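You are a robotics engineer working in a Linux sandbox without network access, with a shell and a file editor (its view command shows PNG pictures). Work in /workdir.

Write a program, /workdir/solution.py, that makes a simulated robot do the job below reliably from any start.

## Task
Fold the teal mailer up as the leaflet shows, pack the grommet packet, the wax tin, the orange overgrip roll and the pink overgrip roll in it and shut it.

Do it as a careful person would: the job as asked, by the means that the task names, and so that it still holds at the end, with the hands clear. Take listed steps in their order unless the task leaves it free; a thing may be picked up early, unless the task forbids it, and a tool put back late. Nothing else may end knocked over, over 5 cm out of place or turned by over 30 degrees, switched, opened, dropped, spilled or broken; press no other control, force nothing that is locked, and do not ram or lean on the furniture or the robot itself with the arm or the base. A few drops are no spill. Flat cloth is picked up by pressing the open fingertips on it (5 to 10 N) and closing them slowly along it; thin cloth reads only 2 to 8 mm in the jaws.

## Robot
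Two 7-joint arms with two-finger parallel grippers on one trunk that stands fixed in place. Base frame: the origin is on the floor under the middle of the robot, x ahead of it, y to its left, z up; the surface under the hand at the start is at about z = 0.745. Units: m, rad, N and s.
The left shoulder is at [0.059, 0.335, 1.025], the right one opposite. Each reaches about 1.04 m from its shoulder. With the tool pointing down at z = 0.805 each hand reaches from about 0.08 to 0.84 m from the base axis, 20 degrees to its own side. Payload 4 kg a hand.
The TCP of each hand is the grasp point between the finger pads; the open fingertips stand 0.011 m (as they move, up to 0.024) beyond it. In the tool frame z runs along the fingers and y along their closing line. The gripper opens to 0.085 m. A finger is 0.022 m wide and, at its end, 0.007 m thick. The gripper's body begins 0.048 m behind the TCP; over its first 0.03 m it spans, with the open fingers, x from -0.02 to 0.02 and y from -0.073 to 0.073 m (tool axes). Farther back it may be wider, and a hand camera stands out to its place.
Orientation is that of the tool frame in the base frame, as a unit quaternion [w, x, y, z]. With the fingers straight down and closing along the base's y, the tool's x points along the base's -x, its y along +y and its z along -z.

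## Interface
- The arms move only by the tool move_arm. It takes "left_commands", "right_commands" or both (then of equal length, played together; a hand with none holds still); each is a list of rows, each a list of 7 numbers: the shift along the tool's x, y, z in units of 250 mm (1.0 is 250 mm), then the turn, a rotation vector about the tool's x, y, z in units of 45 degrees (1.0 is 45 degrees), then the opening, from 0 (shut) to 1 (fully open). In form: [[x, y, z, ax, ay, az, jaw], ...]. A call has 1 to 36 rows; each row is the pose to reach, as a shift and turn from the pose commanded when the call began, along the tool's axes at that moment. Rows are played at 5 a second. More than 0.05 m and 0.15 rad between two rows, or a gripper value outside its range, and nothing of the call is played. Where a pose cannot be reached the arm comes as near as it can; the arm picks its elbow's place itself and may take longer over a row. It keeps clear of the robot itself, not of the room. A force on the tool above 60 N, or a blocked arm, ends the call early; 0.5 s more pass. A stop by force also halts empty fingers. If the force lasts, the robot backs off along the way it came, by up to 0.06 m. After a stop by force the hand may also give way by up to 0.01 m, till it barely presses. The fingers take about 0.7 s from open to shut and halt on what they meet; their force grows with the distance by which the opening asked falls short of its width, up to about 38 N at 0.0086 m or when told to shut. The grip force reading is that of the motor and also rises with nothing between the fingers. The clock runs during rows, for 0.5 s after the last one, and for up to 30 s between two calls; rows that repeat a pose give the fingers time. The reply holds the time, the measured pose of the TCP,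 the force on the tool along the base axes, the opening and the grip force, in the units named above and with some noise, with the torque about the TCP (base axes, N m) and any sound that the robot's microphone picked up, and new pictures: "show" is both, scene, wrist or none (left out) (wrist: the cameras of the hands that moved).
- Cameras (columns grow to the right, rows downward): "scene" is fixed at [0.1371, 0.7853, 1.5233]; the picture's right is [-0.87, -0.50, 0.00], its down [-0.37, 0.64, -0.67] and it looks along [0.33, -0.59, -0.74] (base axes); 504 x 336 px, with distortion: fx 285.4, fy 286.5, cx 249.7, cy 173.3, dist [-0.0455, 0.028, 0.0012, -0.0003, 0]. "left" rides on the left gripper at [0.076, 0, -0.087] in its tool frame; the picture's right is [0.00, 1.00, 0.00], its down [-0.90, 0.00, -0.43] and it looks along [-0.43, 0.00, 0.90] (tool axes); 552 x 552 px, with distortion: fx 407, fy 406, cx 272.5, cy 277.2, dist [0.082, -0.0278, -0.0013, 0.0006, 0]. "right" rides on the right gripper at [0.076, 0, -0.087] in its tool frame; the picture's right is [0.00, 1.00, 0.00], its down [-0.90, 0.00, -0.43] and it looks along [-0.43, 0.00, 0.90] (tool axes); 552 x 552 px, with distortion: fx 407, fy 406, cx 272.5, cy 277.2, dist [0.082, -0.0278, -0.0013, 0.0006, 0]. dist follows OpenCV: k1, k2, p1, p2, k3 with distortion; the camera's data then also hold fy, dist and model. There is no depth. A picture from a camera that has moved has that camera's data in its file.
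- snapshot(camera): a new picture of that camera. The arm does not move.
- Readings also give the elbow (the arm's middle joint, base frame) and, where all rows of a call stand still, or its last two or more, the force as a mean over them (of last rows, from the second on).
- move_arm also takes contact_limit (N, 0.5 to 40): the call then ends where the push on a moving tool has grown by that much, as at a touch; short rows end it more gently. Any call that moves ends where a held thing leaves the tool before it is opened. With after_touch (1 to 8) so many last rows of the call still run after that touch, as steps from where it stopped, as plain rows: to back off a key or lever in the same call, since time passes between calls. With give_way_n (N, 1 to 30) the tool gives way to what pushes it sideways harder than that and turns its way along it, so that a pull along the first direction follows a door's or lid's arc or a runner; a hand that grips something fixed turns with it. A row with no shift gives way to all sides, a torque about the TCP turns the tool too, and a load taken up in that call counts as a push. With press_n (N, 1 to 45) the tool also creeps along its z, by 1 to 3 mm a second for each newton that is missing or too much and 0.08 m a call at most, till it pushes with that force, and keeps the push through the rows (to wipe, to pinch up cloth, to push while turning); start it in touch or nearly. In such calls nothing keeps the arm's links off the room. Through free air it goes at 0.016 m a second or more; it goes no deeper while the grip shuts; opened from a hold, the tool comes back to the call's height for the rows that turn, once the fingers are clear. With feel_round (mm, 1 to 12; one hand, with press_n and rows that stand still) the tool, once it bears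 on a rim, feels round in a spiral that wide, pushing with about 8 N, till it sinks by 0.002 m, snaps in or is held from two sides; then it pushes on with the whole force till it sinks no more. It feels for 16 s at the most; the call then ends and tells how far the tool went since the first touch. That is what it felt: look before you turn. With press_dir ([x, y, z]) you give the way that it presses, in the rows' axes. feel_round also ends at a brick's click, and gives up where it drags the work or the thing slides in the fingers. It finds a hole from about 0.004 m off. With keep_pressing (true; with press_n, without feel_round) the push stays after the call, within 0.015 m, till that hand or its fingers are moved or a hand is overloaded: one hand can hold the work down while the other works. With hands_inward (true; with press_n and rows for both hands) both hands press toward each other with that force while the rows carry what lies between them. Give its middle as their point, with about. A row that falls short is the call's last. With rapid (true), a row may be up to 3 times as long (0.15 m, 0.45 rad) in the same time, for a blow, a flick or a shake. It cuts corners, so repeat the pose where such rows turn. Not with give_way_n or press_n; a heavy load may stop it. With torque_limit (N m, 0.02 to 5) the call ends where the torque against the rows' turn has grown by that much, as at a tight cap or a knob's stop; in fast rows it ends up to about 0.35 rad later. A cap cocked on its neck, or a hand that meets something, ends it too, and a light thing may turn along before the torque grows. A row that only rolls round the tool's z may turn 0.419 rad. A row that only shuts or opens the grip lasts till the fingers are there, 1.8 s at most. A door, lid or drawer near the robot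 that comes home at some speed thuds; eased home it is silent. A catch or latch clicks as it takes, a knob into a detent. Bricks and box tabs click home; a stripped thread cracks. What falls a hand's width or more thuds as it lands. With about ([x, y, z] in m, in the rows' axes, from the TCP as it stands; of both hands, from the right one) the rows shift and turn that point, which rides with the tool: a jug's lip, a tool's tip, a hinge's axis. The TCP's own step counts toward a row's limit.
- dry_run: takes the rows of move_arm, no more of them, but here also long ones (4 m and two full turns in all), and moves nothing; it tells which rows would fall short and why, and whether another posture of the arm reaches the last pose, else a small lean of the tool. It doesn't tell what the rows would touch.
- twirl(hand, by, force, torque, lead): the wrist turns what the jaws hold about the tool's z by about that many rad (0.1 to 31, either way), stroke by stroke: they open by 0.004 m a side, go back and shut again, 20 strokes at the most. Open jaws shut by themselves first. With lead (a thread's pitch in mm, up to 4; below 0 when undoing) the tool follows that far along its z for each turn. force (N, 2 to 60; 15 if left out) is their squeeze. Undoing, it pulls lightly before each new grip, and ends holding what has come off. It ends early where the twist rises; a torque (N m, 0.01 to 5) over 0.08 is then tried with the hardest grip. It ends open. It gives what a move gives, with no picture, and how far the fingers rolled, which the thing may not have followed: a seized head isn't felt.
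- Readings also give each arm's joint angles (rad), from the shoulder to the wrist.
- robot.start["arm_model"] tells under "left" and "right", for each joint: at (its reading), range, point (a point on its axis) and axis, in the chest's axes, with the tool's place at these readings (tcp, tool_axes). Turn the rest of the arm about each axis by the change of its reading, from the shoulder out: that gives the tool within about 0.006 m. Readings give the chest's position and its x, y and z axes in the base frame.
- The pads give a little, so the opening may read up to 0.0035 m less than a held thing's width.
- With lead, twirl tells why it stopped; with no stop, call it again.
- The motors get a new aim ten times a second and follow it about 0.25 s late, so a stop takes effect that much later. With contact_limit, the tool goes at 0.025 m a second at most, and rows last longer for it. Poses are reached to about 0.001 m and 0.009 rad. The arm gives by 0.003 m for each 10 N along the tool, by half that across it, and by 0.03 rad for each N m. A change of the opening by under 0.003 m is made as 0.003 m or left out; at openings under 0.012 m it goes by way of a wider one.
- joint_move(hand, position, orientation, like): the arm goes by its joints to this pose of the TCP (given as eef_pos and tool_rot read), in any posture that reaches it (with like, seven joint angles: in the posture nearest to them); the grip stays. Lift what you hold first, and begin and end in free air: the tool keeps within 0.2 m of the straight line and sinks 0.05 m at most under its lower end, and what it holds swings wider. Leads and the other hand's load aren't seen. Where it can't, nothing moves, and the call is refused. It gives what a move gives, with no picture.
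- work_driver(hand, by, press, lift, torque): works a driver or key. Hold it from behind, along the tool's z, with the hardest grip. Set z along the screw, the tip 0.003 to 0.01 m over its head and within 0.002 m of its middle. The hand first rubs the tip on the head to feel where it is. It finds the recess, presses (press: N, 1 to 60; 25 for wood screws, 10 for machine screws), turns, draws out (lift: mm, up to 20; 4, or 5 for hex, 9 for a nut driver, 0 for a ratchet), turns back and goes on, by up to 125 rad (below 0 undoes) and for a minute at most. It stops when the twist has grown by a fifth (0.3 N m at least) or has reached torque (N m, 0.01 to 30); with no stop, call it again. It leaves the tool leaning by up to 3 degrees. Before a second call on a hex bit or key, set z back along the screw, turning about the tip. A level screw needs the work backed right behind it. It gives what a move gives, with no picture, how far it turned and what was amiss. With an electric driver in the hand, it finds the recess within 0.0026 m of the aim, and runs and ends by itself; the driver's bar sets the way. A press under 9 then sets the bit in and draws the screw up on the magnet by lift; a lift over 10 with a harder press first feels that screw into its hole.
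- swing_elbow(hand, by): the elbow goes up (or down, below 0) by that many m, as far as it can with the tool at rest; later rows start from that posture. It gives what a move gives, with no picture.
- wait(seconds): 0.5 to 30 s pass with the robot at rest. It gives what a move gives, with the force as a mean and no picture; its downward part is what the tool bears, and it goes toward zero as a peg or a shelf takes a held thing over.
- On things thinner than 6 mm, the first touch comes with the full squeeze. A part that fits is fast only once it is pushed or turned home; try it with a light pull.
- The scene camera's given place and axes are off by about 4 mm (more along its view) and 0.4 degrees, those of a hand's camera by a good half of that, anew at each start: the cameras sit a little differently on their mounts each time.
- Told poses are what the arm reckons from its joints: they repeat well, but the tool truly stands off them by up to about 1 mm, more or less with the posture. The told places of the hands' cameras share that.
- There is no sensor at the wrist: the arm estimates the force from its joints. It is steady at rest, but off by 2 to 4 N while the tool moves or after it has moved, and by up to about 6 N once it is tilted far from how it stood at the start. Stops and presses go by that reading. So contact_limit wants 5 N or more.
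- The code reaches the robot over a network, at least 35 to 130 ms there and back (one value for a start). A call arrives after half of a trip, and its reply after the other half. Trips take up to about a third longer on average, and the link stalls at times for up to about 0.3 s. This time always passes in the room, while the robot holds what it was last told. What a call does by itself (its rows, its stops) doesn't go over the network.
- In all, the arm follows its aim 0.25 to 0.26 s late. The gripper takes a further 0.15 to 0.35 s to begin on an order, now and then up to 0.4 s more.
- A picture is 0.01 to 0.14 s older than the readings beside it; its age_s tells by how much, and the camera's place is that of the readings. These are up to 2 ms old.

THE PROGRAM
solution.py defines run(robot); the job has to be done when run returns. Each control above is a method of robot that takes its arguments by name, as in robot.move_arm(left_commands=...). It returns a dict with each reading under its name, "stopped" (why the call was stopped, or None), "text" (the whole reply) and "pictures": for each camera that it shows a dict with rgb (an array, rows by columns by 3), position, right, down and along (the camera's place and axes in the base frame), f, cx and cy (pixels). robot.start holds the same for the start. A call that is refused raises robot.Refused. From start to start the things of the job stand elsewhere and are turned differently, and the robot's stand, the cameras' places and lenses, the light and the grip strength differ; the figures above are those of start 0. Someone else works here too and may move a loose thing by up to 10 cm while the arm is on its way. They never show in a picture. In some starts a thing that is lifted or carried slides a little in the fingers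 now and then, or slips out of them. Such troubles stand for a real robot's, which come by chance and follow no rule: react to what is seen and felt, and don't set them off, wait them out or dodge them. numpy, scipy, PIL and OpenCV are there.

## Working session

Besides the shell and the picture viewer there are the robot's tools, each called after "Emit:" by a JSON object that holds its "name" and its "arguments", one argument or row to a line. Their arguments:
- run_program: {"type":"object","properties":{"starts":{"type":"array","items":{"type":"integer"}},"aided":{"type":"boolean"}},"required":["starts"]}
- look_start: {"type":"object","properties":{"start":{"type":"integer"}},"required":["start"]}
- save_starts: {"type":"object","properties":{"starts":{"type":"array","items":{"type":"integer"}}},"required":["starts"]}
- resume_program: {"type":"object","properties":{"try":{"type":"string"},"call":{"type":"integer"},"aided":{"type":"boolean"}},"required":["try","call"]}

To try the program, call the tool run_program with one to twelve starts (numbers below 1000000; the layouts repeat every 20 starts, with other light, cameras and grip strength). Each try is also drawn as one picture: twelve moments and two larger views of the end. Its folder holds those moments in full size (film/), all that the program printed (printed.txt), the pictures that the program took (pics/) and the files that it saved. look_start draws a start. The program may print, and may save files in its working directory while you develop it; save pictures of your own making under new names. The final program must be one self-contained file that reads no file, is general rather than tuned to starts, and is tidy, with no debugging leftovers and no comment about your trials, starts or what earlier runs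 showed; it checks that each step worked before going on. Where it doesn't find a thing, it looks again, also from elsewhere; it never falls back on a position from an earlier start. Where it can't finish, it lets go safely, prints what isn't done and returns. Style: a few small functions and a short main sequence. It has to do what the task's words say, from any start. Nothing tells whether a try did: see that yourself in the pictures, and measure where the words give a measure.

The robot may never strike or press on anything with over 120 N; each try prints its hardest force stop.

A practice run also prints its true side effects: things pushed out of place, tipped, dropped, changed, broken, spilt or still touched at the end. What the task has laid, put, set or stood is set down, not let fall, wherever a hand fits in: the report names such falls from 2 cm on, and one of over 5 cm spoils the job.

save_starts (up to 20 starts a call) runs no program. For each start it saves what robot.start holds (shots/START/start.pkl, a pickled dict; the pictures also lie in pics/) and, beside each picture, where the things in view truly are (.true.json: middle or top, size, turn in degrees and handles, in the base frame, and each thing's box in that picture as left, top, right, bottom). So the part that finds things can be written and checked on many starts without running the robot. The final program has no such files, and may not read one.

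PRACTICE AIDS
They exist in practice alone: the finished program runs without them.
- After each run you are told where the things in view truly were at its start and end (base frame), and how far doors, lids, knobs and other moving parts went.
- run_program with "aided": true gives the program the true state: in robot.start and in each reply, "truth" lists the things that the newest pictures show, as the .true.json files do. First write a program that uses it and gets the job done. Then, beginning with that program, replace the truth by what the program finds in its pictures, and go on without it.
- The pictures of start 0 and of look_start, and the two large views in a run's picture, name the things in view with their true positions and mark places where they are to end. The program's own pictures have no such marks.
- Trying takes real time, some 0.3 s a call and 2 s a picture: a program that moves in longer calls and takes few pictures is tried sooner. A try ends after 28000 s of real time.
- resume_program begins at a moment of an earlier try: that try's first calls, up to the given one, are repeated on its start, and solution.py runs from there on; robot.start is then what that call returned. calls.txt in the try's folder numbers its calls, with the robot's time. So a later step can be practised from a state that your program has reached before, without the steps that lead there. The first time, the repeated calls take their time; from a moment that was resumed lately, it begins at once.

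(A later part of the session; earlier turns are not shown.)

```bash
cd /workdir && cat src/5_fold.py
```

```text
# ---------------------------------------------------------------- folding

def lift_flap(rig, hand, held, edge, outward, turn, radius, give):
    """Creases a flap that lies flat and gets a fingertip under it, while the other hand holds the mailer.

    The fingertip is pressed against the flap's edge till the arm gives by so much, and lifts the edge by friction.
    Returns the function that gives the fingertip's poses on the flap's arc.
    """
    beside = Pose(np.array(edge) + 16.5 * outward, turn)
    travel(rig, {hand: above(beside), -hand: above(held)})
    check_place(rig)
    hold(rig, -hand, held, 29 + 1.2 * give)
    rig.go(hand, beside.moved(z=5))
    rig.go(hand, beside.moved(z=-3), step=2)
    pose, push = beside.moved(*-outward).moved(z=rig.measured(hand).tip[2] - 0.3), give + 4
    rig.go(hand, pose)
    for _ in range(4):
        pose = pose.moved(*-push * outward)
        rig.go(hand, pose, step=3)
        push = give - (rig.measured(hand).tip - pose.tip) @ outward
        if push < 0.8:
            break

    def arc(angle, farther=0, lower=0):
        spoke = swing(outward, Z, angle)[0] * (radius + farther)
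        return Pose(pose.tip * [1, 1, 0] - radius * outward + spoke - lower * Z, turn)
    rig.go(hand, *map(arc, range(2, 47, 2)))
    rig.go(hand, arc(46, 10), arc(25, 18, 8), arc(13, 18, 9), step=8)
    return arc


def lift_wing(rig):
    """Stands the lid's left wing up, as a handle."""
    rig.expected = {"left wing": 37}
    held = on_floor(RIGHT, 25, 200, -20, 58)
    arc = lift_flap(rig, LEFT, held, [-145.5, 210, 0], -X, tilt(0, 0, X), 48, 5.5)
    rig.go(LEFT, *(arc(angle, 4, 10) for angle in range(18, 79, 5)))
    rig.go(LEFT, arc(50, 14, 0), arc(50, 14, 0).moved(-20, 0, 60), step=15)
    release(rig, RIGHT)


def wing_handle(back, wing, out=23, gap=0, lid=0):
    """The left hand's grip on the left wing, from the side."""
    panel = wing_panel(lid_panel(lid, back), LEFT, wing)
    return Pose(panel.at(out, 50), aim(-panel.along, panel.across), gap)


def fold_back(rig):
    """Swings the lid forward by its wing, which creases the back wall."""
    rig.expected = {"back": 62, "lid": 0, "left wing": 5}
    start, held = rig.state["back"], on_floor(RIGHT, -20, -10, -25, 58)

    def swung(back, **options):
        return wing_handle(back, np.interp(back, [20, 45, 70, 90, 115, 140], [45, 42, 32, 22, 0, -22]), **options)
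    wing = rig.state["left wing"] + 6
    waiting = wing_handle(start, wing, 80, 38)
    travel(rig, {LEFT: [waiting.moved(z=90), waiting], RIGHT: above(held)})
    check_place(rig)
    hold(rig, RIGHT, held, 36)
    pinch(rig, {LEFT: [wing_handle(start, wing, gap=38)]})
    rig.go(LEFT, *map(swung, np.linspace(start, 95, 20)))
    release(rig, RIGHT)
    travel(rig, {RIGHT: [HOME[RIGHT].moved(80, -60, -60)]})
    rig.go(LEFT, *map(swung, [*range(100, 146, 5), *range(140, 69, -5)]))
    rig.go(LEFT, *[swung(70, gap=34)] * 3, swung(70, out=85, gap=34))


def drag(rig, place):
    """Slides the mailer to that place, by the left wall once it stands and by the wing before that."""
    rig.expected = dict(zip(PLACE, place))
    if locked(rig.state, LEFT):
        grip = Pose([-100, 0, 37], DOWN)
    else:
        grip = wing_handle(rig.state["back"], rig.state["left wing"], lid=rig.state["lid"])
    travel(rig, {LEFT: [grip.backed(70).moved(z=50).opened(36), grip.backed(60).opened(36)]})
    check_place(rig)
    pinch(rig, {LEFT: [grip.opened(36)]})
    start = rig.to_room(grip.moved(z=1.5))
    rig.state = rig.state | rig.expected
    start, end = rig.to_mailer(start), grip.moved(z=1.5)
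    rig.together({LEFT: [start, end, grip], RIGHT: [rig.aimed(RIGHT), HOME[RIGHT], HOME[RIGHT]]}, step=15, turn=3)
    rig.go(LEFT, *[grip.opened(36)] * 3, grip.backed(65).opened(36))


def fold_front(rig):
    """Creases the front wall."""
    rig.expected = {"front": 71}

    def pushing(angle, clear=0):
        wall = end_wall(-1, angle)
        return touching(wall.at(50, 30, -1.5 - clear), -wall.normal, tilt(min(20, (angle - 80) / 1.5), 0))
    arc = lift_flap(rig, RIGHT, on_floor(LEFT, -15, 20, 0, 55), [30, -128.5, 0], -Y, DOWN, 61.5, 12)
    rig.go(RIGHT, *(arc(angle, 5.5, 10) for angle in range(18, 79, 5)))
    rig.go(RIGHT, *map(pushing, [*range(85, 151, 5), *range(140, 79, -10)]), pushing(70, 5), pushing(65, 20))
    travel(rig, {RIGHT: [pushing(65, 20).moved(60, 0, 90)]})
    release(rig, LEFT)


def pushing_ear(side, end, wall, angle, clear=0):
    ear = ear_panel(end_wall(end, wall), side, angle)
    point = ear.at(np.interp(angle, [0, 90], [44, 48]), np.interp(angle, [0, 45, 100, 150], [33, 30, 20, 8]), -1.5 - clear)
    return touching(point, -ear.normal, lean(side, end * np.interp(angle, [0, 40, 150], [10, 5, -30]),
                                             np.interp(angle, [0, 150], [40, 52]), end * np.interp(angle, [0, 60], [-20, 0])))


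def fold_ears(rig, side):
    """Creases the two ears of one side inward."""
    rig.expected = {f"{SIDE[side]} back ear": 80, f"{SIDE[side]} front ear": 80, "back": rig.state["back"] - 2,
                    "front": rig.state["front"] - 2}
    held = on_floor(-side)
    for end, wall in ((1, "back"), (-1, "front")):
        pushing = partial(pushing_ear, side, end, rig.state[wall])
        first = pushing(0, 12)
        approach = [Pose([side * 195, 0.8 * first.tip[1], 100], first.turn), first.moved(side * 40, end * 8, 15)]
        if -side not in rig.holds:
            travel(rig, {side: approach, -side: above(held)})
            check_place(rig)
            hold(rig, -side, held, 34)
        else:
            travel(rig, {side: approach})
        rig.go(side, first, *map(pushing, np.linspace(0, 157, 25)))
        rig.go(side, *map(pushing, range(140, 69, -10)), pushing(62, 10), pushing(62, 10).moved(side * 20, 0, 60))
    travel(rig, {side: [HOME[side]]})
    release(rig, -side)


def stand_side(rig, side):
    """Creases one side's outer wall, so that it stands half up."""
    names = [f"{SIDE[side]} {part}" for part in ("outer", "top", "inner")]
    rig.expected = dict(zip(names, (43, 1, 17)))
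    turn, held = tilt(0, 0, -side * X), on_floor(-side)

    def lifting(outer, inner):
        wall = side_wall(side, outer, 0.4 * min(inner, 30), inner - 0.4 * min(inner, 30))[2]
        return Pose(wall.at(61.5, 0, -1.5) + [side * 8, 0, -10], turn)

    def pushing(angle, clear=0):
        wall = side_wall(side, angle, 0, 0)[0]
        return touching(wall.at(np.interp(angle, [30, 60], [57, 52]), 0, -1.5 - clear), -wall.normal,
                        lean(side, 0, np.interp(angle, [30, 92], [25, 39])))
    if side_wall(side, *(rig.state[name] for name in names))[2].at(61.5)[2] < 15:
        lift_flap(rig, side, held, [side * 234.5, 0, 0], side * X, turn, 65, 6.5)
    else:
        travel(rig, {side: above(Pose([side * 262, 0, 0], turn)), -side: above(held)})
        check_place(rig)
        hold(rig, -side, held, 34)
    rig.go(side, *(lifting(*bend) for bend in ((2, 13), (10, 22), (18, 28), (34, 36), (48, 42), (57, 45))), step=6)
    rig.go(side, lifting(44, 36), lifting(28, 20), Pose([side * 245, 0, 75], turn), step=12)
    travel(rig, {side: [pushing(30).moved(side * 100, 0, 40), pushing(30).moved(side * 50, 0, 14)]})
    rig.go(side, *map(pushing, np.linspace(30, 93, 14)), step=10)
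    rig.go(side, *map(pushing, np.linspace(93, 40, 7)), pushing(33, 8), step=12)
    travel(rig, {side: [pushing(33, 8).moved(side * 75, 0, 35), pushing(33, 8).moved(side * 85, 0, 130)]})
    release(rig, -side)


def pressing_ears(side, back, front, part, lower):
    """Open fingers on the tips of one side's ears, which tip the end walls that part of the way to upright."""
    def tips(part):
        return [ear_panel(end_wall(end, angle + (91 - angle) * min(part, 1)), side, 80).at(52, 50)
                for end, angle in ((1, back), (-1, front))]
    return Pose(np.mean(tips(part), axis=0) - lower * Z, tilt(side * 7, 0, -side * X), np.subtract(*tips(part + 0.06))[1] - 13)


def rolling(side, outer, top, inner, spot, elevation=None, gap=None, clear=0, lower=0):
    """Open fingers astride a side: the upper one on the inner wall, that far from its crease, the lower on the outer."""
    first, _, wall = side_wall(side, outer, top, inner)
    point = wall.at(spot, 0, -1.5)
    if elevation is None:
        span = point - first.at(30, 0, -1.5)
        elevation, gap = np.degrees(np.arctan2(-side * span[0], span[2])), np.linalg.norm(span) - 1
    back, up = swing(side * X, Z, elevation)
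    point = point - wall.normal * (clear + max(0, 6.5 * up @ wall.normal, (12.5 * up + 6 * back) @ wall.normal))
    return Pose(point - up * gap / 2 - lower * Z, aim(-back, -Y), gap)


def raise_side(rig, side):
    """Pushes the outer wall upright. For the first side, the other hand brings the end walls up with it by their ears."""
    keys = between((43, 3, 16, 28, 20, 0), (62, 4, 19, 29, 28, 0.25), (80, 5, 21, 30, 36, 0.6), (89, 8, 24, 32, 46, 1), steps=5)
    path = [rolling(side, *key[:3], 14, *key[3:5]) for key in keys]
    first = rolling(side, min(rig.state[SIDE[side] + " outer"], 43), 3, 16, 14, 28, 20, clear=12)
    approach = [first.moved(side * 65, 0, 70), first.moved(side * 40, 0, 22)]
    if locked(rig.state, -side):
        travel(rig, {side: approach, -side: above(on_floor(-side))})
        check_place(rig)
        hold(rig, -side, on_floor(-side), 36)
        rig.go(side, first, *path, step=6, turn=3)
    else:
        pressing = partial(pressing_ears, -side, rig.state["back"], rig.state["front"])
        travel(rig, {side: approach, -side: [pressing(0, -70), pressing(0, -30)]})
        check_place(rig)
        rig.together({side: [first], -side: [pressing(0, -10)]}, step=15)
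        rig.together({side: path, -side: [pressing(key[5], 1 + 3 * key[5]) for key in keys]}, step=6, turn=3)
        rig.go(-side, pressing(1, 19), step=3)
        rig.holds[-side] = pressing(1, 0)
        if rig.give(-side) < 6:
            raise Setback("the fingers missed the ears")


def crease_top(rig, side, firm):
    """Bends the narrow top inward. A hold on the ears is eased meanwhile, since it leans the end walls into the way."""
    def creasing(*keys):
        return [rolling(side, *key[:3], 14, 32, 46, lower=key[3]) for key in between(*keys)[1:]]
    rig.go(side, *creasing((89, 8, 24, 0), (91, 20, 35, 1), (91, 50, 42, 4)), step=4, turn=3)
    rig.go(-side, firm if locked(rig.state, -side) else rig.holds[-side].moved(z=1), step=6)
    rig.go(side, *creasing((91, 50, 42, 4), (91, 80, 42, 8), (91, 100, 22, 14)), step=4, turn=3)
    if rig.give(side) < 4:
        raise Setback("the fingers missed the side wall")
    rig.go(-side, firm, step=4)
    rig.go(side, *creasing((91, 100, 22, 14), (90, 90, 24, 2)), step=4, turn=3)


def squeeze_side(rig, side):
    """Squeezes the inner wall against the outer one. Rocking the shut hand lifts the tabs over the floor."""
    def gripping(gap, slant=0):
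        return Pose([side * (104.7 - max(gap, 9.7) / 2), 0, 13], tilt(side * slant, 0), gap)
    rig.go(side, gripping(33), step=4, turn=3)
    closing = [gripping(gap, -6) for gap in (33, 28, 23, 18)]
    for slant in (6, 9, 12):
        with suppress(Setback):
            rig.go(side, *closing, *[gripping(0, -6)] * 2, gripping(0, slant), gripping(0), turn=3)
        if rig.measured(side).gap < 12:
            return
        closing = []
    raise Setback("the inner wall does not go down")


def seat_tabs(rig, side, firm):
    """Lets go so that the inner finger keeps the inner wall in place and drags its tabs into the slots."""
    wall = Pose(rig.measured(side).tip, DOWN)
    path = [wall, wall.moved(side * 5), *[wall.moved(side * 7).opened(14)] * 3, wall.moved(side * 8, 0, -5).opened(14)]
    rig.together({side: path, -side: [firm] * len(path)}, step=3, turn=3)
    return rig.measured(side).tip[0] - side * 5


def press_ridge(rig, side, x):
    """Presses on the side's top till both tabs have clicked home."""
    rig.go(side, *[Pose([x + side * 3, 0, 12], DOWN, 36)] * 3, Pose([x + side * 3, 0, 88], DOWN, 36))
    for y in (0, -35, 30):
        ridge = Pose([x, y, 66], DOWN)
        rig.go(side, *[ridge.moved(z=20)] * 2, ridge.moved(z=8))
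        if rig.measured(side).gap > 3:
            raise Setback("the inner wall has sprung up again")
        rig.go(side, ridge.moved(z=-14), step=3)
        rig.go(side, ridge.moved(z=20), step=12)
        if rig.sounds.count("click") >= 2:
            break
    travel(rig, {side: [ridge.moved(side * 60, -20, 84)]})


def roll_side(rig, side):
    """Rolls one side's inner wall over the ears and down, and presses its tabs into the slots."""
    rig.expected = {"back": 90, "front": 90} | {f"{SIDE[side]} {part}": 90 for part in
                                                 ("outer", "top", "inner", "back ear", "front ear")}
    raise_side(rig, side)
    firm, rig.sounds = rig.aimed(-side), ""
    crease_top(rig, side, firm)
    rig.go(side, *(rolling(side, *key, 38) for key in between((90, 85, 28), (90, 80, 55), (90, 76, 72))), step=5, turn=3)
    squeeze_side(rig, side)
    press_ridge(rig, side, seat_tabs(rig, side, firm))
    release(rig, -side)
```

```bash
cd /workdir && cat src/6_pack.py src/7_close.py src/8_main.py dev.py res.py lg
```

```text
# ---------------------------------------------------------------- packing

SLOTS = dict(zip(THINGS, [(-32, -19), (32, 27), (32, -27), (-32, 38)]))
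LOOKOUTS = [(400, -180), (400, 20), (560, -200), (300, -300), (560, 0), (280, 0), (480, -400)]
OVER_MAILER = viewing([0, -15, 20], 350, tilt(15, 0)).opened(60)
WATCHING = viewing([0, 20, 50], 430, tilt(-40, -12, X - 0.6 * Y))
RIGHT_SHOULDER = np.array([59, -335, 1025 - TABLE])


def sight(rig, thing, pose, near=None):
    """Where the right hand's camera sees the thing from that pose, or None."""
    picture, = pictures_from(rig, {RIGHT: pose})
    spot = locate(thing, picture, rig.state, near and rig.to_room(near).tip)
    return spot and rig.to_mailer(spot)


def find(rig, thing):
    """Looks for the thing from above, at one part of the table after another."""
    targets = [rig.to_mailer(Pose([x, y, 20], about(Z, -90) * DOWN)) for x, y in LOOKOUTS]
    poses = [viewing(target.tip, 400, target.turn).opened(60) for target in targets]
    for pose in poses[:2] + [OVER_MAILER] + poses[2:]:
        if spot := sight(rig, thing, pose):
            return spot
    raise Setback(f"the {thing.name} is not to be seen")


def inside(spot):
    return np.all(np.abs(spot.tip[:2]) < [93, 65])


def in_tray(x, y, gap=0):
    """A grip on the mailer's floor, leaning so that the hand clears both the front wall and the lid."""
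    return Pose([x, y, 13], tilt(0, -np.interp(y, [-43, -27, 38], [0, 3, 17])), gap)


def grips(rig, thing, spot):
    """The grips with which the right hand can take the thing where it stands, the handiest first."""
    gap, yaw = thing.width + 22, np.degrees(spot.turn.as_rotvec()[2])
    if inside(spot):
        fits = abs(spot.tip[0]) < 42 and (thing is not PACKET or abs(sin(yaw)) < 0.4)
        return [in_tray(*spot.tip[:2], gap - 10)] if fits else []
    turns = [(yaw + 165) % 180 - 165] if thing is PACKET else [-10, -55, -100, -145]
    poses = [Pose(spot.tip + 10 * Z, about(Z, turn) * in_tray(*SLOTS[thing.name]).turn, gap) for turn in turns]
    return [pose for pose in poses if 265 < np.linalg.norm(rig.to_room(pose.backed(334)).tip - RIGHT_SHOULDER) < 725]


def holds_thing(rig, thing):
    return thing.width - 10 < rig.measured(RIGHT).gap < thing.width + 4


def pick_up(rig, thing, spot):
    """Takes the thing, after a close look has shown that it is still there. Each new attempt comes from another side."""
    attempt, rig.attempts[thing.name] = rig.attempts[thing.name], rig.attempts[thing.name] + 1
    for _ in range(4):
        if not (choice := grips(rig, thing, spot)):
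            raise Setback(f"the {thing.name} is out of reach")
        grip = choice[attempt % len(choice)]
        last, spot = spot, sight(rig, thing, grip.backed(90), spot)
        if not spot:
            raise Setback(f"the {thing.name} is no longer where it was")
        if np.linalg.norm(spot.tip - last.tip) < 12:
            break
    choice = grips(rig, thing, spot) or [grip]
    grip = min(choice, key=lambda pose: (pose.turn.inv() * grip.turn).magnitude())
    rig.go(RIGHT, grip.backed(60), grip.backed(28))
    rig.go(RIGHT, grip, step=5, contact_limit=10)
    if rig.measured(RIGHT).tip[2] > grip.tip[2] + 4:
        raise Setback(f"something is in the way at the {thing.name}")
    rig.go(RIGHT, *[grip.opened(thing.width - 12)] * 2)
    if not holds_thing(rig, thing):
        raise Setback(f"the fingers missed the {thing.name}")


def follow_mailer(rig):
    """Takes note of the mailer's place if it has been moved."""
    pictures = [rig.picture("left")]
    found = fit(search(rig.state, pictures), pictures, PLACE)
    if agreement(found, pictures) > max(0.6, agreement(rig.state, pictures) + 0.25):
        rig.state = found


def set_down(rig, thing, pose):
    """Lowers the thing till it stands, and lets go."""
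    rig.go(RIGHT, pose.moved(z=-3), step=4, contact_limit=7)
    opened = rig.aimed(RIGHT).opened(thing.width + 7)
    rig.go(RIGHT, opened, opened)
    rig.go(RIGHT, opened.moved(z=30), Pose([*opened.tip[:2], 110], opened.turn, opened.gap), step=15)


def put_in(rig, thing):
    """Carries the thing to its slot, no higher than it must, and sets it down there."""
    held, slot = rig.aimed(RIGHT), in_tray(*SLOTS[thing.name], thing.width - 12)
    beside = Pose([175, slot.tip[1], 52], slot.turn, slot.gap)
    try:
        if inside(held):
            rig.go(RIGHT, held.moved(z=33), step=10)
        else:
            before = [Pose([side, -135, 52], held.turn, held.gap) for side in (held.tip[0], 175)] if held.tip[0] < 140 else []
            rig.go(RIGHT, Pose([*held.tip[:2], 52], held.turn, held.gap), *before, beside, step=18)
            follow_mailer(rig)
            rig.go(RIGHT, beside, beside.moved(-30, 0, 38), slot.moved(z=77), step=18)
        rig.go(RIGHT, slot.moved(z=33), step=15)
    except Setback:
        if holds_thing(rig, thing):
            here = rig.aimed(RIGHT)
            set_down(rig, thing, Pose([*here.tip[:2], 10], here.turn, slot.gap))
        raise
    set_down(rig, thing, slot)


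def pack(rig, name):
    """Puts one thing in its slot in the mailer and sees that it is there."""
    thing = THINGS[name]
    travel(rig, {LEFT: [WATCHING]})
    spot = find(rig, thing)
    for _ in range(3):
        if inside(spot) and not grips(rig, thing, spot):
            break
        pick_up(rig, thing, spot)
        put_in(rig, thing)
        spot = sight(rig, thing, OVER_MAILER, in_tray(*SLOTS[name]))
        if not spot or not inside(spot):
            raise Setback(f"the {name} is not in the mailer")
        if np.linalg.norm(spot.tip[:2] - SLOTS[name]) < 10:
            break
    rig.packed.add(name)


# ---------------------------------------------------------------- shutting

def wing_grip(side, lid, angle, along=87, gap=0):
    """A wing taken from above, the fingers along the lid."""
    wing = wing_panel(lid_panel(lid), side, angle)
    return Pose(wing.at(35, along), aim(-wing.across, -wing.along), gap)


def tuck_grip(lid, angle, x=62, gap=0):
    """The tuck flap taken from its right end."""
    tuck = tuck_panel(lid_panel(lid), angle)
    return Pose(tuck.at(38, x), aim(-X, -tuck.along), gap)


def leave_wing(rig, side, lid):
    clear = wing_grip(side, lid, 89, 120, 15)
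    rig.go(side, wing_grip(side, lid, 89), *[wing_grip(side, lid, 89, gap=15)] * 3)
    rig.go(side, clear, Pose(clear.moved(side * 80, 0, 20).tip, wing_grip(side, lid - 15, 89).turn, 15), step=15)


def hold_left_wall(rig):
    held = touching(np.array([-108, 40, 64.5]), Z, tilt(-15, 8, X))
    travel(rig, {LEFT: [Pose([-185, 10, 160], tilt(-15, -5, X + Y)), held.moved(-15, 0, 52), held.moved(z=17)]})
    hold(rig, LEFT, held, 30, 0)


def fold_lid(rig):
    """Folds both wings in, brings them inside the side walls with the lid, and creases the lid and the tuck flap."""
    rig.expected = {"lid": 40, "tuck": 44, "left wing": 87, "right wing": 87}
    lid, tuck = rig.state["lid"], rig.state["tuck"]
    wings = {side: rig.state[name + " wing"] for side, name in SIDE.items()}
    waiting = {side: wing_grip(side, lid, wings[side], 140, 34) for side in SIDE}
    travel(rig, {side: [Pose([side * 170, -20, 225], DOWN, 34), waiting[side].moved(side * 25, -45, 12), waiting[side]]
                 for side in SIDE})
    check_place(rig)
    pinch(rig, {side: [wing_grip(side, lid, wings[side], gap=34)] for side in SIDE})
    rig.together({side: [wing_grip(side, *key) for key in between((lid, wings[side]), (lid, 95), steps=19)[1:]
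                         + between((lid, 95), (27, 95), (42, 91), steps=7)[1:]] for side in SIDE})
    leave_wing(rig, RIGHT, 42)
    travel(rig, {RIGHT: [Pose([200, -60, 190], lean(RIGHT, 0, 50), 42), tuck_grip(42, tuck, 130, 42)]})
    pinch(rig, {RIGHT: [tuck_grip(42, tuck, gap=42)]})
    leave_wing(rig, LEFT, 42)
    hold_left_wall(rig)
    rig.go(RIGHT, *(tuck_grip(*key) for key in between((41, tuck), (72, 4), (42, 8), (44, 90), (40, 46), steps=11)[1:]))
    rig.go(RIGHT, *[tuck_grip(40, 46, gap=21)] * 3, tuck_grip(40, 46, 125, 21), step=15)
    travel(rig, {RIGHT: [Pose([190, -70, 220], lean(RIGHT, 0, 50))]})
    release(rig, LEFT)


def astride(lid, tuck, slope=None, gap=None, clear=0, on_lid=False):
    """Open fingers astride the lid's front edge, one on the tuck flap and one on the lid."""
    front, back = tuck_panel(lid_panel(lid), tuck).at(35, 0, -1.5 - clear), lid_panel(lid).at(80, 0, -1.5)
    if slope is None:
        slope, gap = np.degrees(np.arctan2(*(back - front)[:0:-1])), np.linalg.norm(back - front)
    line, up = swing(Y, Z, slope)
    middle = back - line * gap / 2 if on_lid else front + line * gap / 2
    return Pose(middle + 3 * up, about(X, slope) * tilt(17, 0, -X), gap)


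def shut_lid(rig):
    """Leads the tuck flap in behind the front wall and presses the lid down."""
    rig.expected = {"lid": 90, "tuck": 90, "left wing": 89, "right wing": 89}
    lid, tuck = min(rig.state["lid"], 44) - 1, rig.state["tuck"]
    first = astride(lid, tuck, -3, 75, clear=12)
    travel(rig, {RIGHT: [Pose([150, -70, 230], tilt(35, -5, 0.6 * Y - X), 42), first.moved(30, -10, 35)]})
    check_place(rig)
    hold_left_wall(rig)
    path = [astride(*key) for key in between((lid, tuck, -3, 75), (lid + 5, 72, 0, 70), (lid + 11, 96, 3, 60))]
    path += [astride(*key) for key in between((lid + 11, 96), (56, 111), (65, 111), (72, 109))[1:]]
    path += [astride(angle, 100, slope, gap, on_lid=True)
             for angle, slope, gap in between((72, 22, 55), (74, 18, 66), (82, 8, 70), (87, 3, 70))[1:]]
    rig.go(RIGHT, first, *path, step=6)
    pressing = touching(lid_panel(90).at(108, 10, -1.5), Z, tilt(17, -5, -X))
    rig.go(RIGHT, path[-1].moved(z=45), *[pressing.moved(z=45)] * 3, pressing.moved(z=22))
    rig.go(RIGHT, pressing.moved(z=-8), step=3)
    rig.go(RIGHT, pressing.moved(z=15), pressing.moved(60, -20, 120), step=15)
    release(rig, LEFT)


# ---------------------------------------------------------------- the job

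FOLDING_PLACE, PACKING_PLACE, SHUTTING_PLACE = (450, 315, -80), (440, 240, -82), (540, 165, -87)


def at(rig, place, *step):
    """The step if the mailer stands about at the place for it, else the drag that brings it there."""
    there = np.all(np.abs([rig.state[name] - wanted for name, wanted in zip(PLACE, place)]) < [20, 20, 7])
    return step if there else (drag, place)


def least_ear(rig, side):
    return min(rig.state[f"{SIDE[side]} {end} ear"] for end in ("back", "front"))


def back_wall(rig):
    if rig.state["back"] < 45:
        return (lift_wing,) if rig.state["left wing"] < 22 else (fold_back,)


def front_wall(rig):
    if rig.state["front"] < 50:
        return at(rig, FOLDING_PLACE, fold_front)


def ears(rig):
    for side in (RIGHT, LEFT):
        if least_ear(rig, side) < 50:
            return at(rig, FOLDING_PLACE, fold_ears, side)


def side_walls(rig):
    for side in SIDE:
        if not locked(rig.state, side):
            return at(rig, FOLDING_PLACE, stand_side if rig.state[SIDE[side] + " outer"] < 30 else roll_side, side)


def packing(rig):
    if waiting := [name for name in THINGS if name not in rig.packed]:
        return at(rig, PACKING_PLACE, pack, min(waiting, key=lambda name: rig.attempts[name] // 2))


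def shutting(rig):
    if rig.state["lid"] < 85:
        return at(rig, SHUTTING_PLACE, fold_lid if min(rig.state["lid"], rig.state["tuck"]) < 28 else shut_lid)


def carry_out(rig, stage):
    """Does the steps that the stage asks for till it asks for none, and looks after each what came of it."""
    tries = Counter()
    while step := stage(rig):
        tries[step] += 1
        if tries[step] > 5:
            raise Setback(f"the step '{step[0].__name__}' does not work")
        try:
            step[0](rig, *step[1:])
        except Setback as setback:
            print(f"Setback in '{step[0].__name__}': {setback}.")
            back_off(rig)
        look(rig)


def run(robot):
    rig, stages = Rig(robot), [back_wall, front_wall, ears, side_walls, packing, shutting]
    try:
        survey(rig)
        while stages:
            carry_out(rig, stages[0])
            stages.pop(0)
        print("The mailer is folded, packed and shut.")
    except (Setback, robot.Refused) as setback:
        back_off(rig)
        print(f"Not done: {', '.join(stage.__name__.replace('_', ' ') for stage in stages)} ({setback}).")




# ================= dev logging
import inspect, json, time
np.set_printoptions(precision=1, suppress=True, linewidth=250)
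LOG = open('log.txt', 'w'); CALLS = [0]; TRUTH = {}; RESUME = None; PACKED = []; STOP = None; SHOW = None
SHORT = {'back':'B','front':'F','lid':'L','tuck':'K'} | {f'{n} {p}': n[0]+q for n in SIDE.values() for p, q in zip(("back ear", "front ear", "wing", "outer", "top", "inner"), ('be','fe','W','O','T','I'))}
def say(*a): print(*a, file=LOG, flush=True)
def note_truth(reply):
    t = reply.get('truth') or []
    for x in (t['things'] if isinstance(t, dict) else t):
        n = x['name']
        if n == 'teal mailer': TRUTH.update(x=1000*x['centre'][0], y=1000*x['centre'][1], yaw=x['yaw'], tilt=x['tilt'])
        elif 'now' in x and n.startswith('teal mailer'):
            n = n[12:].replace('lid wing', 'wing').replace('wall top', 'top').replace(' wall', '').replace(' flap', ''); TRUTH[n] = x['now']
        elif n.split()[-1] in ('roll', 'tin', 'packet'): TRUTH[n.split()[0]] = [round(1000*x['centre'][0]), round(1000*x['centre'][1]), round(1000*x['centre'][2]-745), x['yaw'], x['tilt']]
def true_line(): return ' '.join('%s=%.0f' % (SHORT.get(k, k), TRUTH[k]) for k in ['x', 'y', 'yaw', 'tilt'] + HINGES if abs(TRUTH.get(k, 0)) > .6)
def items():
    out = []
    for n in ('grommet', 'wax', 'orange', 'pink'):
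        if n in TRUTH:
            t = TRUTH[n]; p = about(Z, -TRUTH['yaw']).apply([t[0]-TRUTH['x'], t[1]-TRUTH['y'], t[2]]); out.append('%s %.0f,%.0f,%.0f y%.0f t%.0f' % (n, *p, t[3]-TRUTH['yaw'], t[4]))
    return ' | '.join(out)
def where():
    f = [f for f in inspect.stack(0)[2:] if f.function not in ('play', 'together', 'go', 'travel', 'move_arm', 'reset', '<listcomp>', 'pictures_from')]
    return '%s:%d' % (f[0].function, f[0].lineno)
class Spy:
    def __init__(s, robot): s.r = robot; s.start = robot.start; s.Refused = robot.Refused; s.rig = None
    def move_arm(s, **k):
        w = where()
        if SHOW and w.split(':')[0] in SHOW: k['show'] = 'scene'
        o = s.r.move_arm(**k); CALLS[0] += 1; s.w = w; s.k = k; s.o = o
        return o
    def joint_move(s, **k):
        CALLS[0] += 1; o = s.r.joint_move(**k)
        if CALLS[0] < 3 or o['stopped']: say('#%d joint_move' % CALLS[0], k['hand'], o['time'], o[k['hand']+'_joint angles'], o['stopped'])
        return o
    def snapshot(s, **k):
        CALLS[0] += 1; o = s.r.snapshot(**k); note_truth(o); return o
    def __getattr__(s, n): return getattr(s.r, n)
_play = Rig.play
def play(self, rows, **options):
    try: _play(self, rows, **options)
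    finally:
        s = self.robot; o = self.reply; out = []
        for h in SIDE:
            if h in rows or h in self.holds:
                m = self.measured(h); a = self.to_mailer(rows[h][-1]) if h in rows else self.aimed(h); q = o[SIDE[h]+'_joint angles']
                out.append('%s%s' % (SIDE[h][0].upper(), '%s d%s g%.0f' % (m.tip.round().astype(int), m.tip-a.tip, m.gap) if h in rows else 'hold') + ' F%s' % about(Z, -self.state['yaw']).apply(o[SIDE[h]+'_ft_force']).round().astype(int) + (' q%s' % q if abs(q[6]) > 2.95 or abs(q[5]) > 1.95 or not .15 < q[3] < 2.45 else ''))
        extra = [l[:260] for l in o['text'].split('\n') if not l.startswith(('left_', 'right_', 'chest', 'time', 'left joints', 'right joints', 'truth', 'stops so far'))]
        if s.k.get('show'): note_truth(o); extra.append('TRUE ' + true_line())
        say('#%d' % CALLS[0], s.w, *out, *extra)
Rig.play = play
def report(name, f):
    def g(rig, *a):
        if name == 'survey' and RESUME:
            rig.state = RESUME; rig.packed = set(PACKED)
            for c in ('scene', 'left', 'right'): rig.greys[c] = table_grey(rig.robot.snapshot(camera=c)['pictures'][c]['rgb'])
            return look(rig)
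        t = time.process_time(); before = dict(rig.state); ex = dict(rig.expected)
        try: return f(rig, *a)
        finally:
            st = rig.state; d = ' '.join('%s%+.1f' % (SHORT.get(k, k), st[k]-TRUTH[k]) for k in ['x', 'y', 'yaw'] + HINGES if k in TRUTH and (k in PLACE or abs(st[k]-TRUTH[k]) > 2.5))
            say('==%s #%d t=%.0f cpu=%.1f' % (name, CALLS[0], rig.reply['time'], time.process_time()-t), 'TRUE', true_line(), '| ERR' if TRUTH else '', d if TRUTH else ' '.join('%s=%.0f' % (SHORT.get(k, k), st[k]) for k in ['x', 'y', 'yaw'] + HINGES if abs(st[k]) > 1))
            if 'x' in TRUTH and locked(st, RIGHT): say('   items', items())
            say('   joints', *[rig.reply[n+'_'+k] for n in SIDE.values() for k in ('joint angles', 'elbow')])
            open('states.txt', 'a').write(json.dumps(dict(call=CALLS[0], name=name, before=before, expected=ex, state=st, truth=TRUTH)) + '\n')
            if STOP and STOP(rig): raise SystemExit
    return g
look = report('look', look); survey = report('survey', survey)
_sight = sight
def sight(rig, thing, pose, near=None):
    spot = _sight(rig, thing, pose, near); t = TRUTH.get(thing.name.split()[0]); r = spot and rig.to_room(spot)
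    say('~~sight #%d' % CALLS[0], thing.name, r and (r.tip, round(np.degrees(r.turn.as_rotvec()[2]))), 'true', t, 'err', r and t and r.tip + thing.height / 2 * Z - t[:3])
    return spot
_back_off = back_off; SETBACKS = [0]; MAXSET = 2
def back_off(rig):
    _back_off(rig); SETBACKS[0] += 1
    if SETBACKS[0] == MAXSET: look(rig); raise SystemExit
_run = run
V = {}; VARIANTS = {}
def run(robot):
    note_truth(robot.start); V.update(VARIANTS.get(round(TRUTH.get('x', 0)), next(iter(VARIANTS.values()), {}))); say('variant', V)
    with suppress(SystemExit): _run(Spy(robot))
"res.py RUN CALL [more python]: builds solution.py for a resume at that look"
import sys,json,os,glob
run,call=sys.argv[1],int(sys.argv[2]); os.system('sh mk.sh dev.py')
st=[json.loads(l) for l in open(f'runs/{run}/states.txt')]; st=[s for s in st if s['call']<=call][-1]
open('solution.py','a').write('RESUME = %r\n'%{k:round(v,3) for k,v in st['state'].items()}+'\n'.join(sys.argv[3:])+'\n')
print('state from call',st['call'])
#!/bin/sh
# lg RUNDIRPREFIX [grep pattern]
for d in /workdir/runs/$1*; do echo "--- $(basename $d)"; cat $d/log.txt | sed -e 's/\([0-9]\)\. /\1 /g; s/\.\]/]/g; s/  */ /g; s/\[ /[/g; s/ \]/]/g' | grep -E -e "${2:-^==|reach|stop|leant|heard|left the}" | cut -c1-${W:-260} | tail -${N:-100}; done
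```

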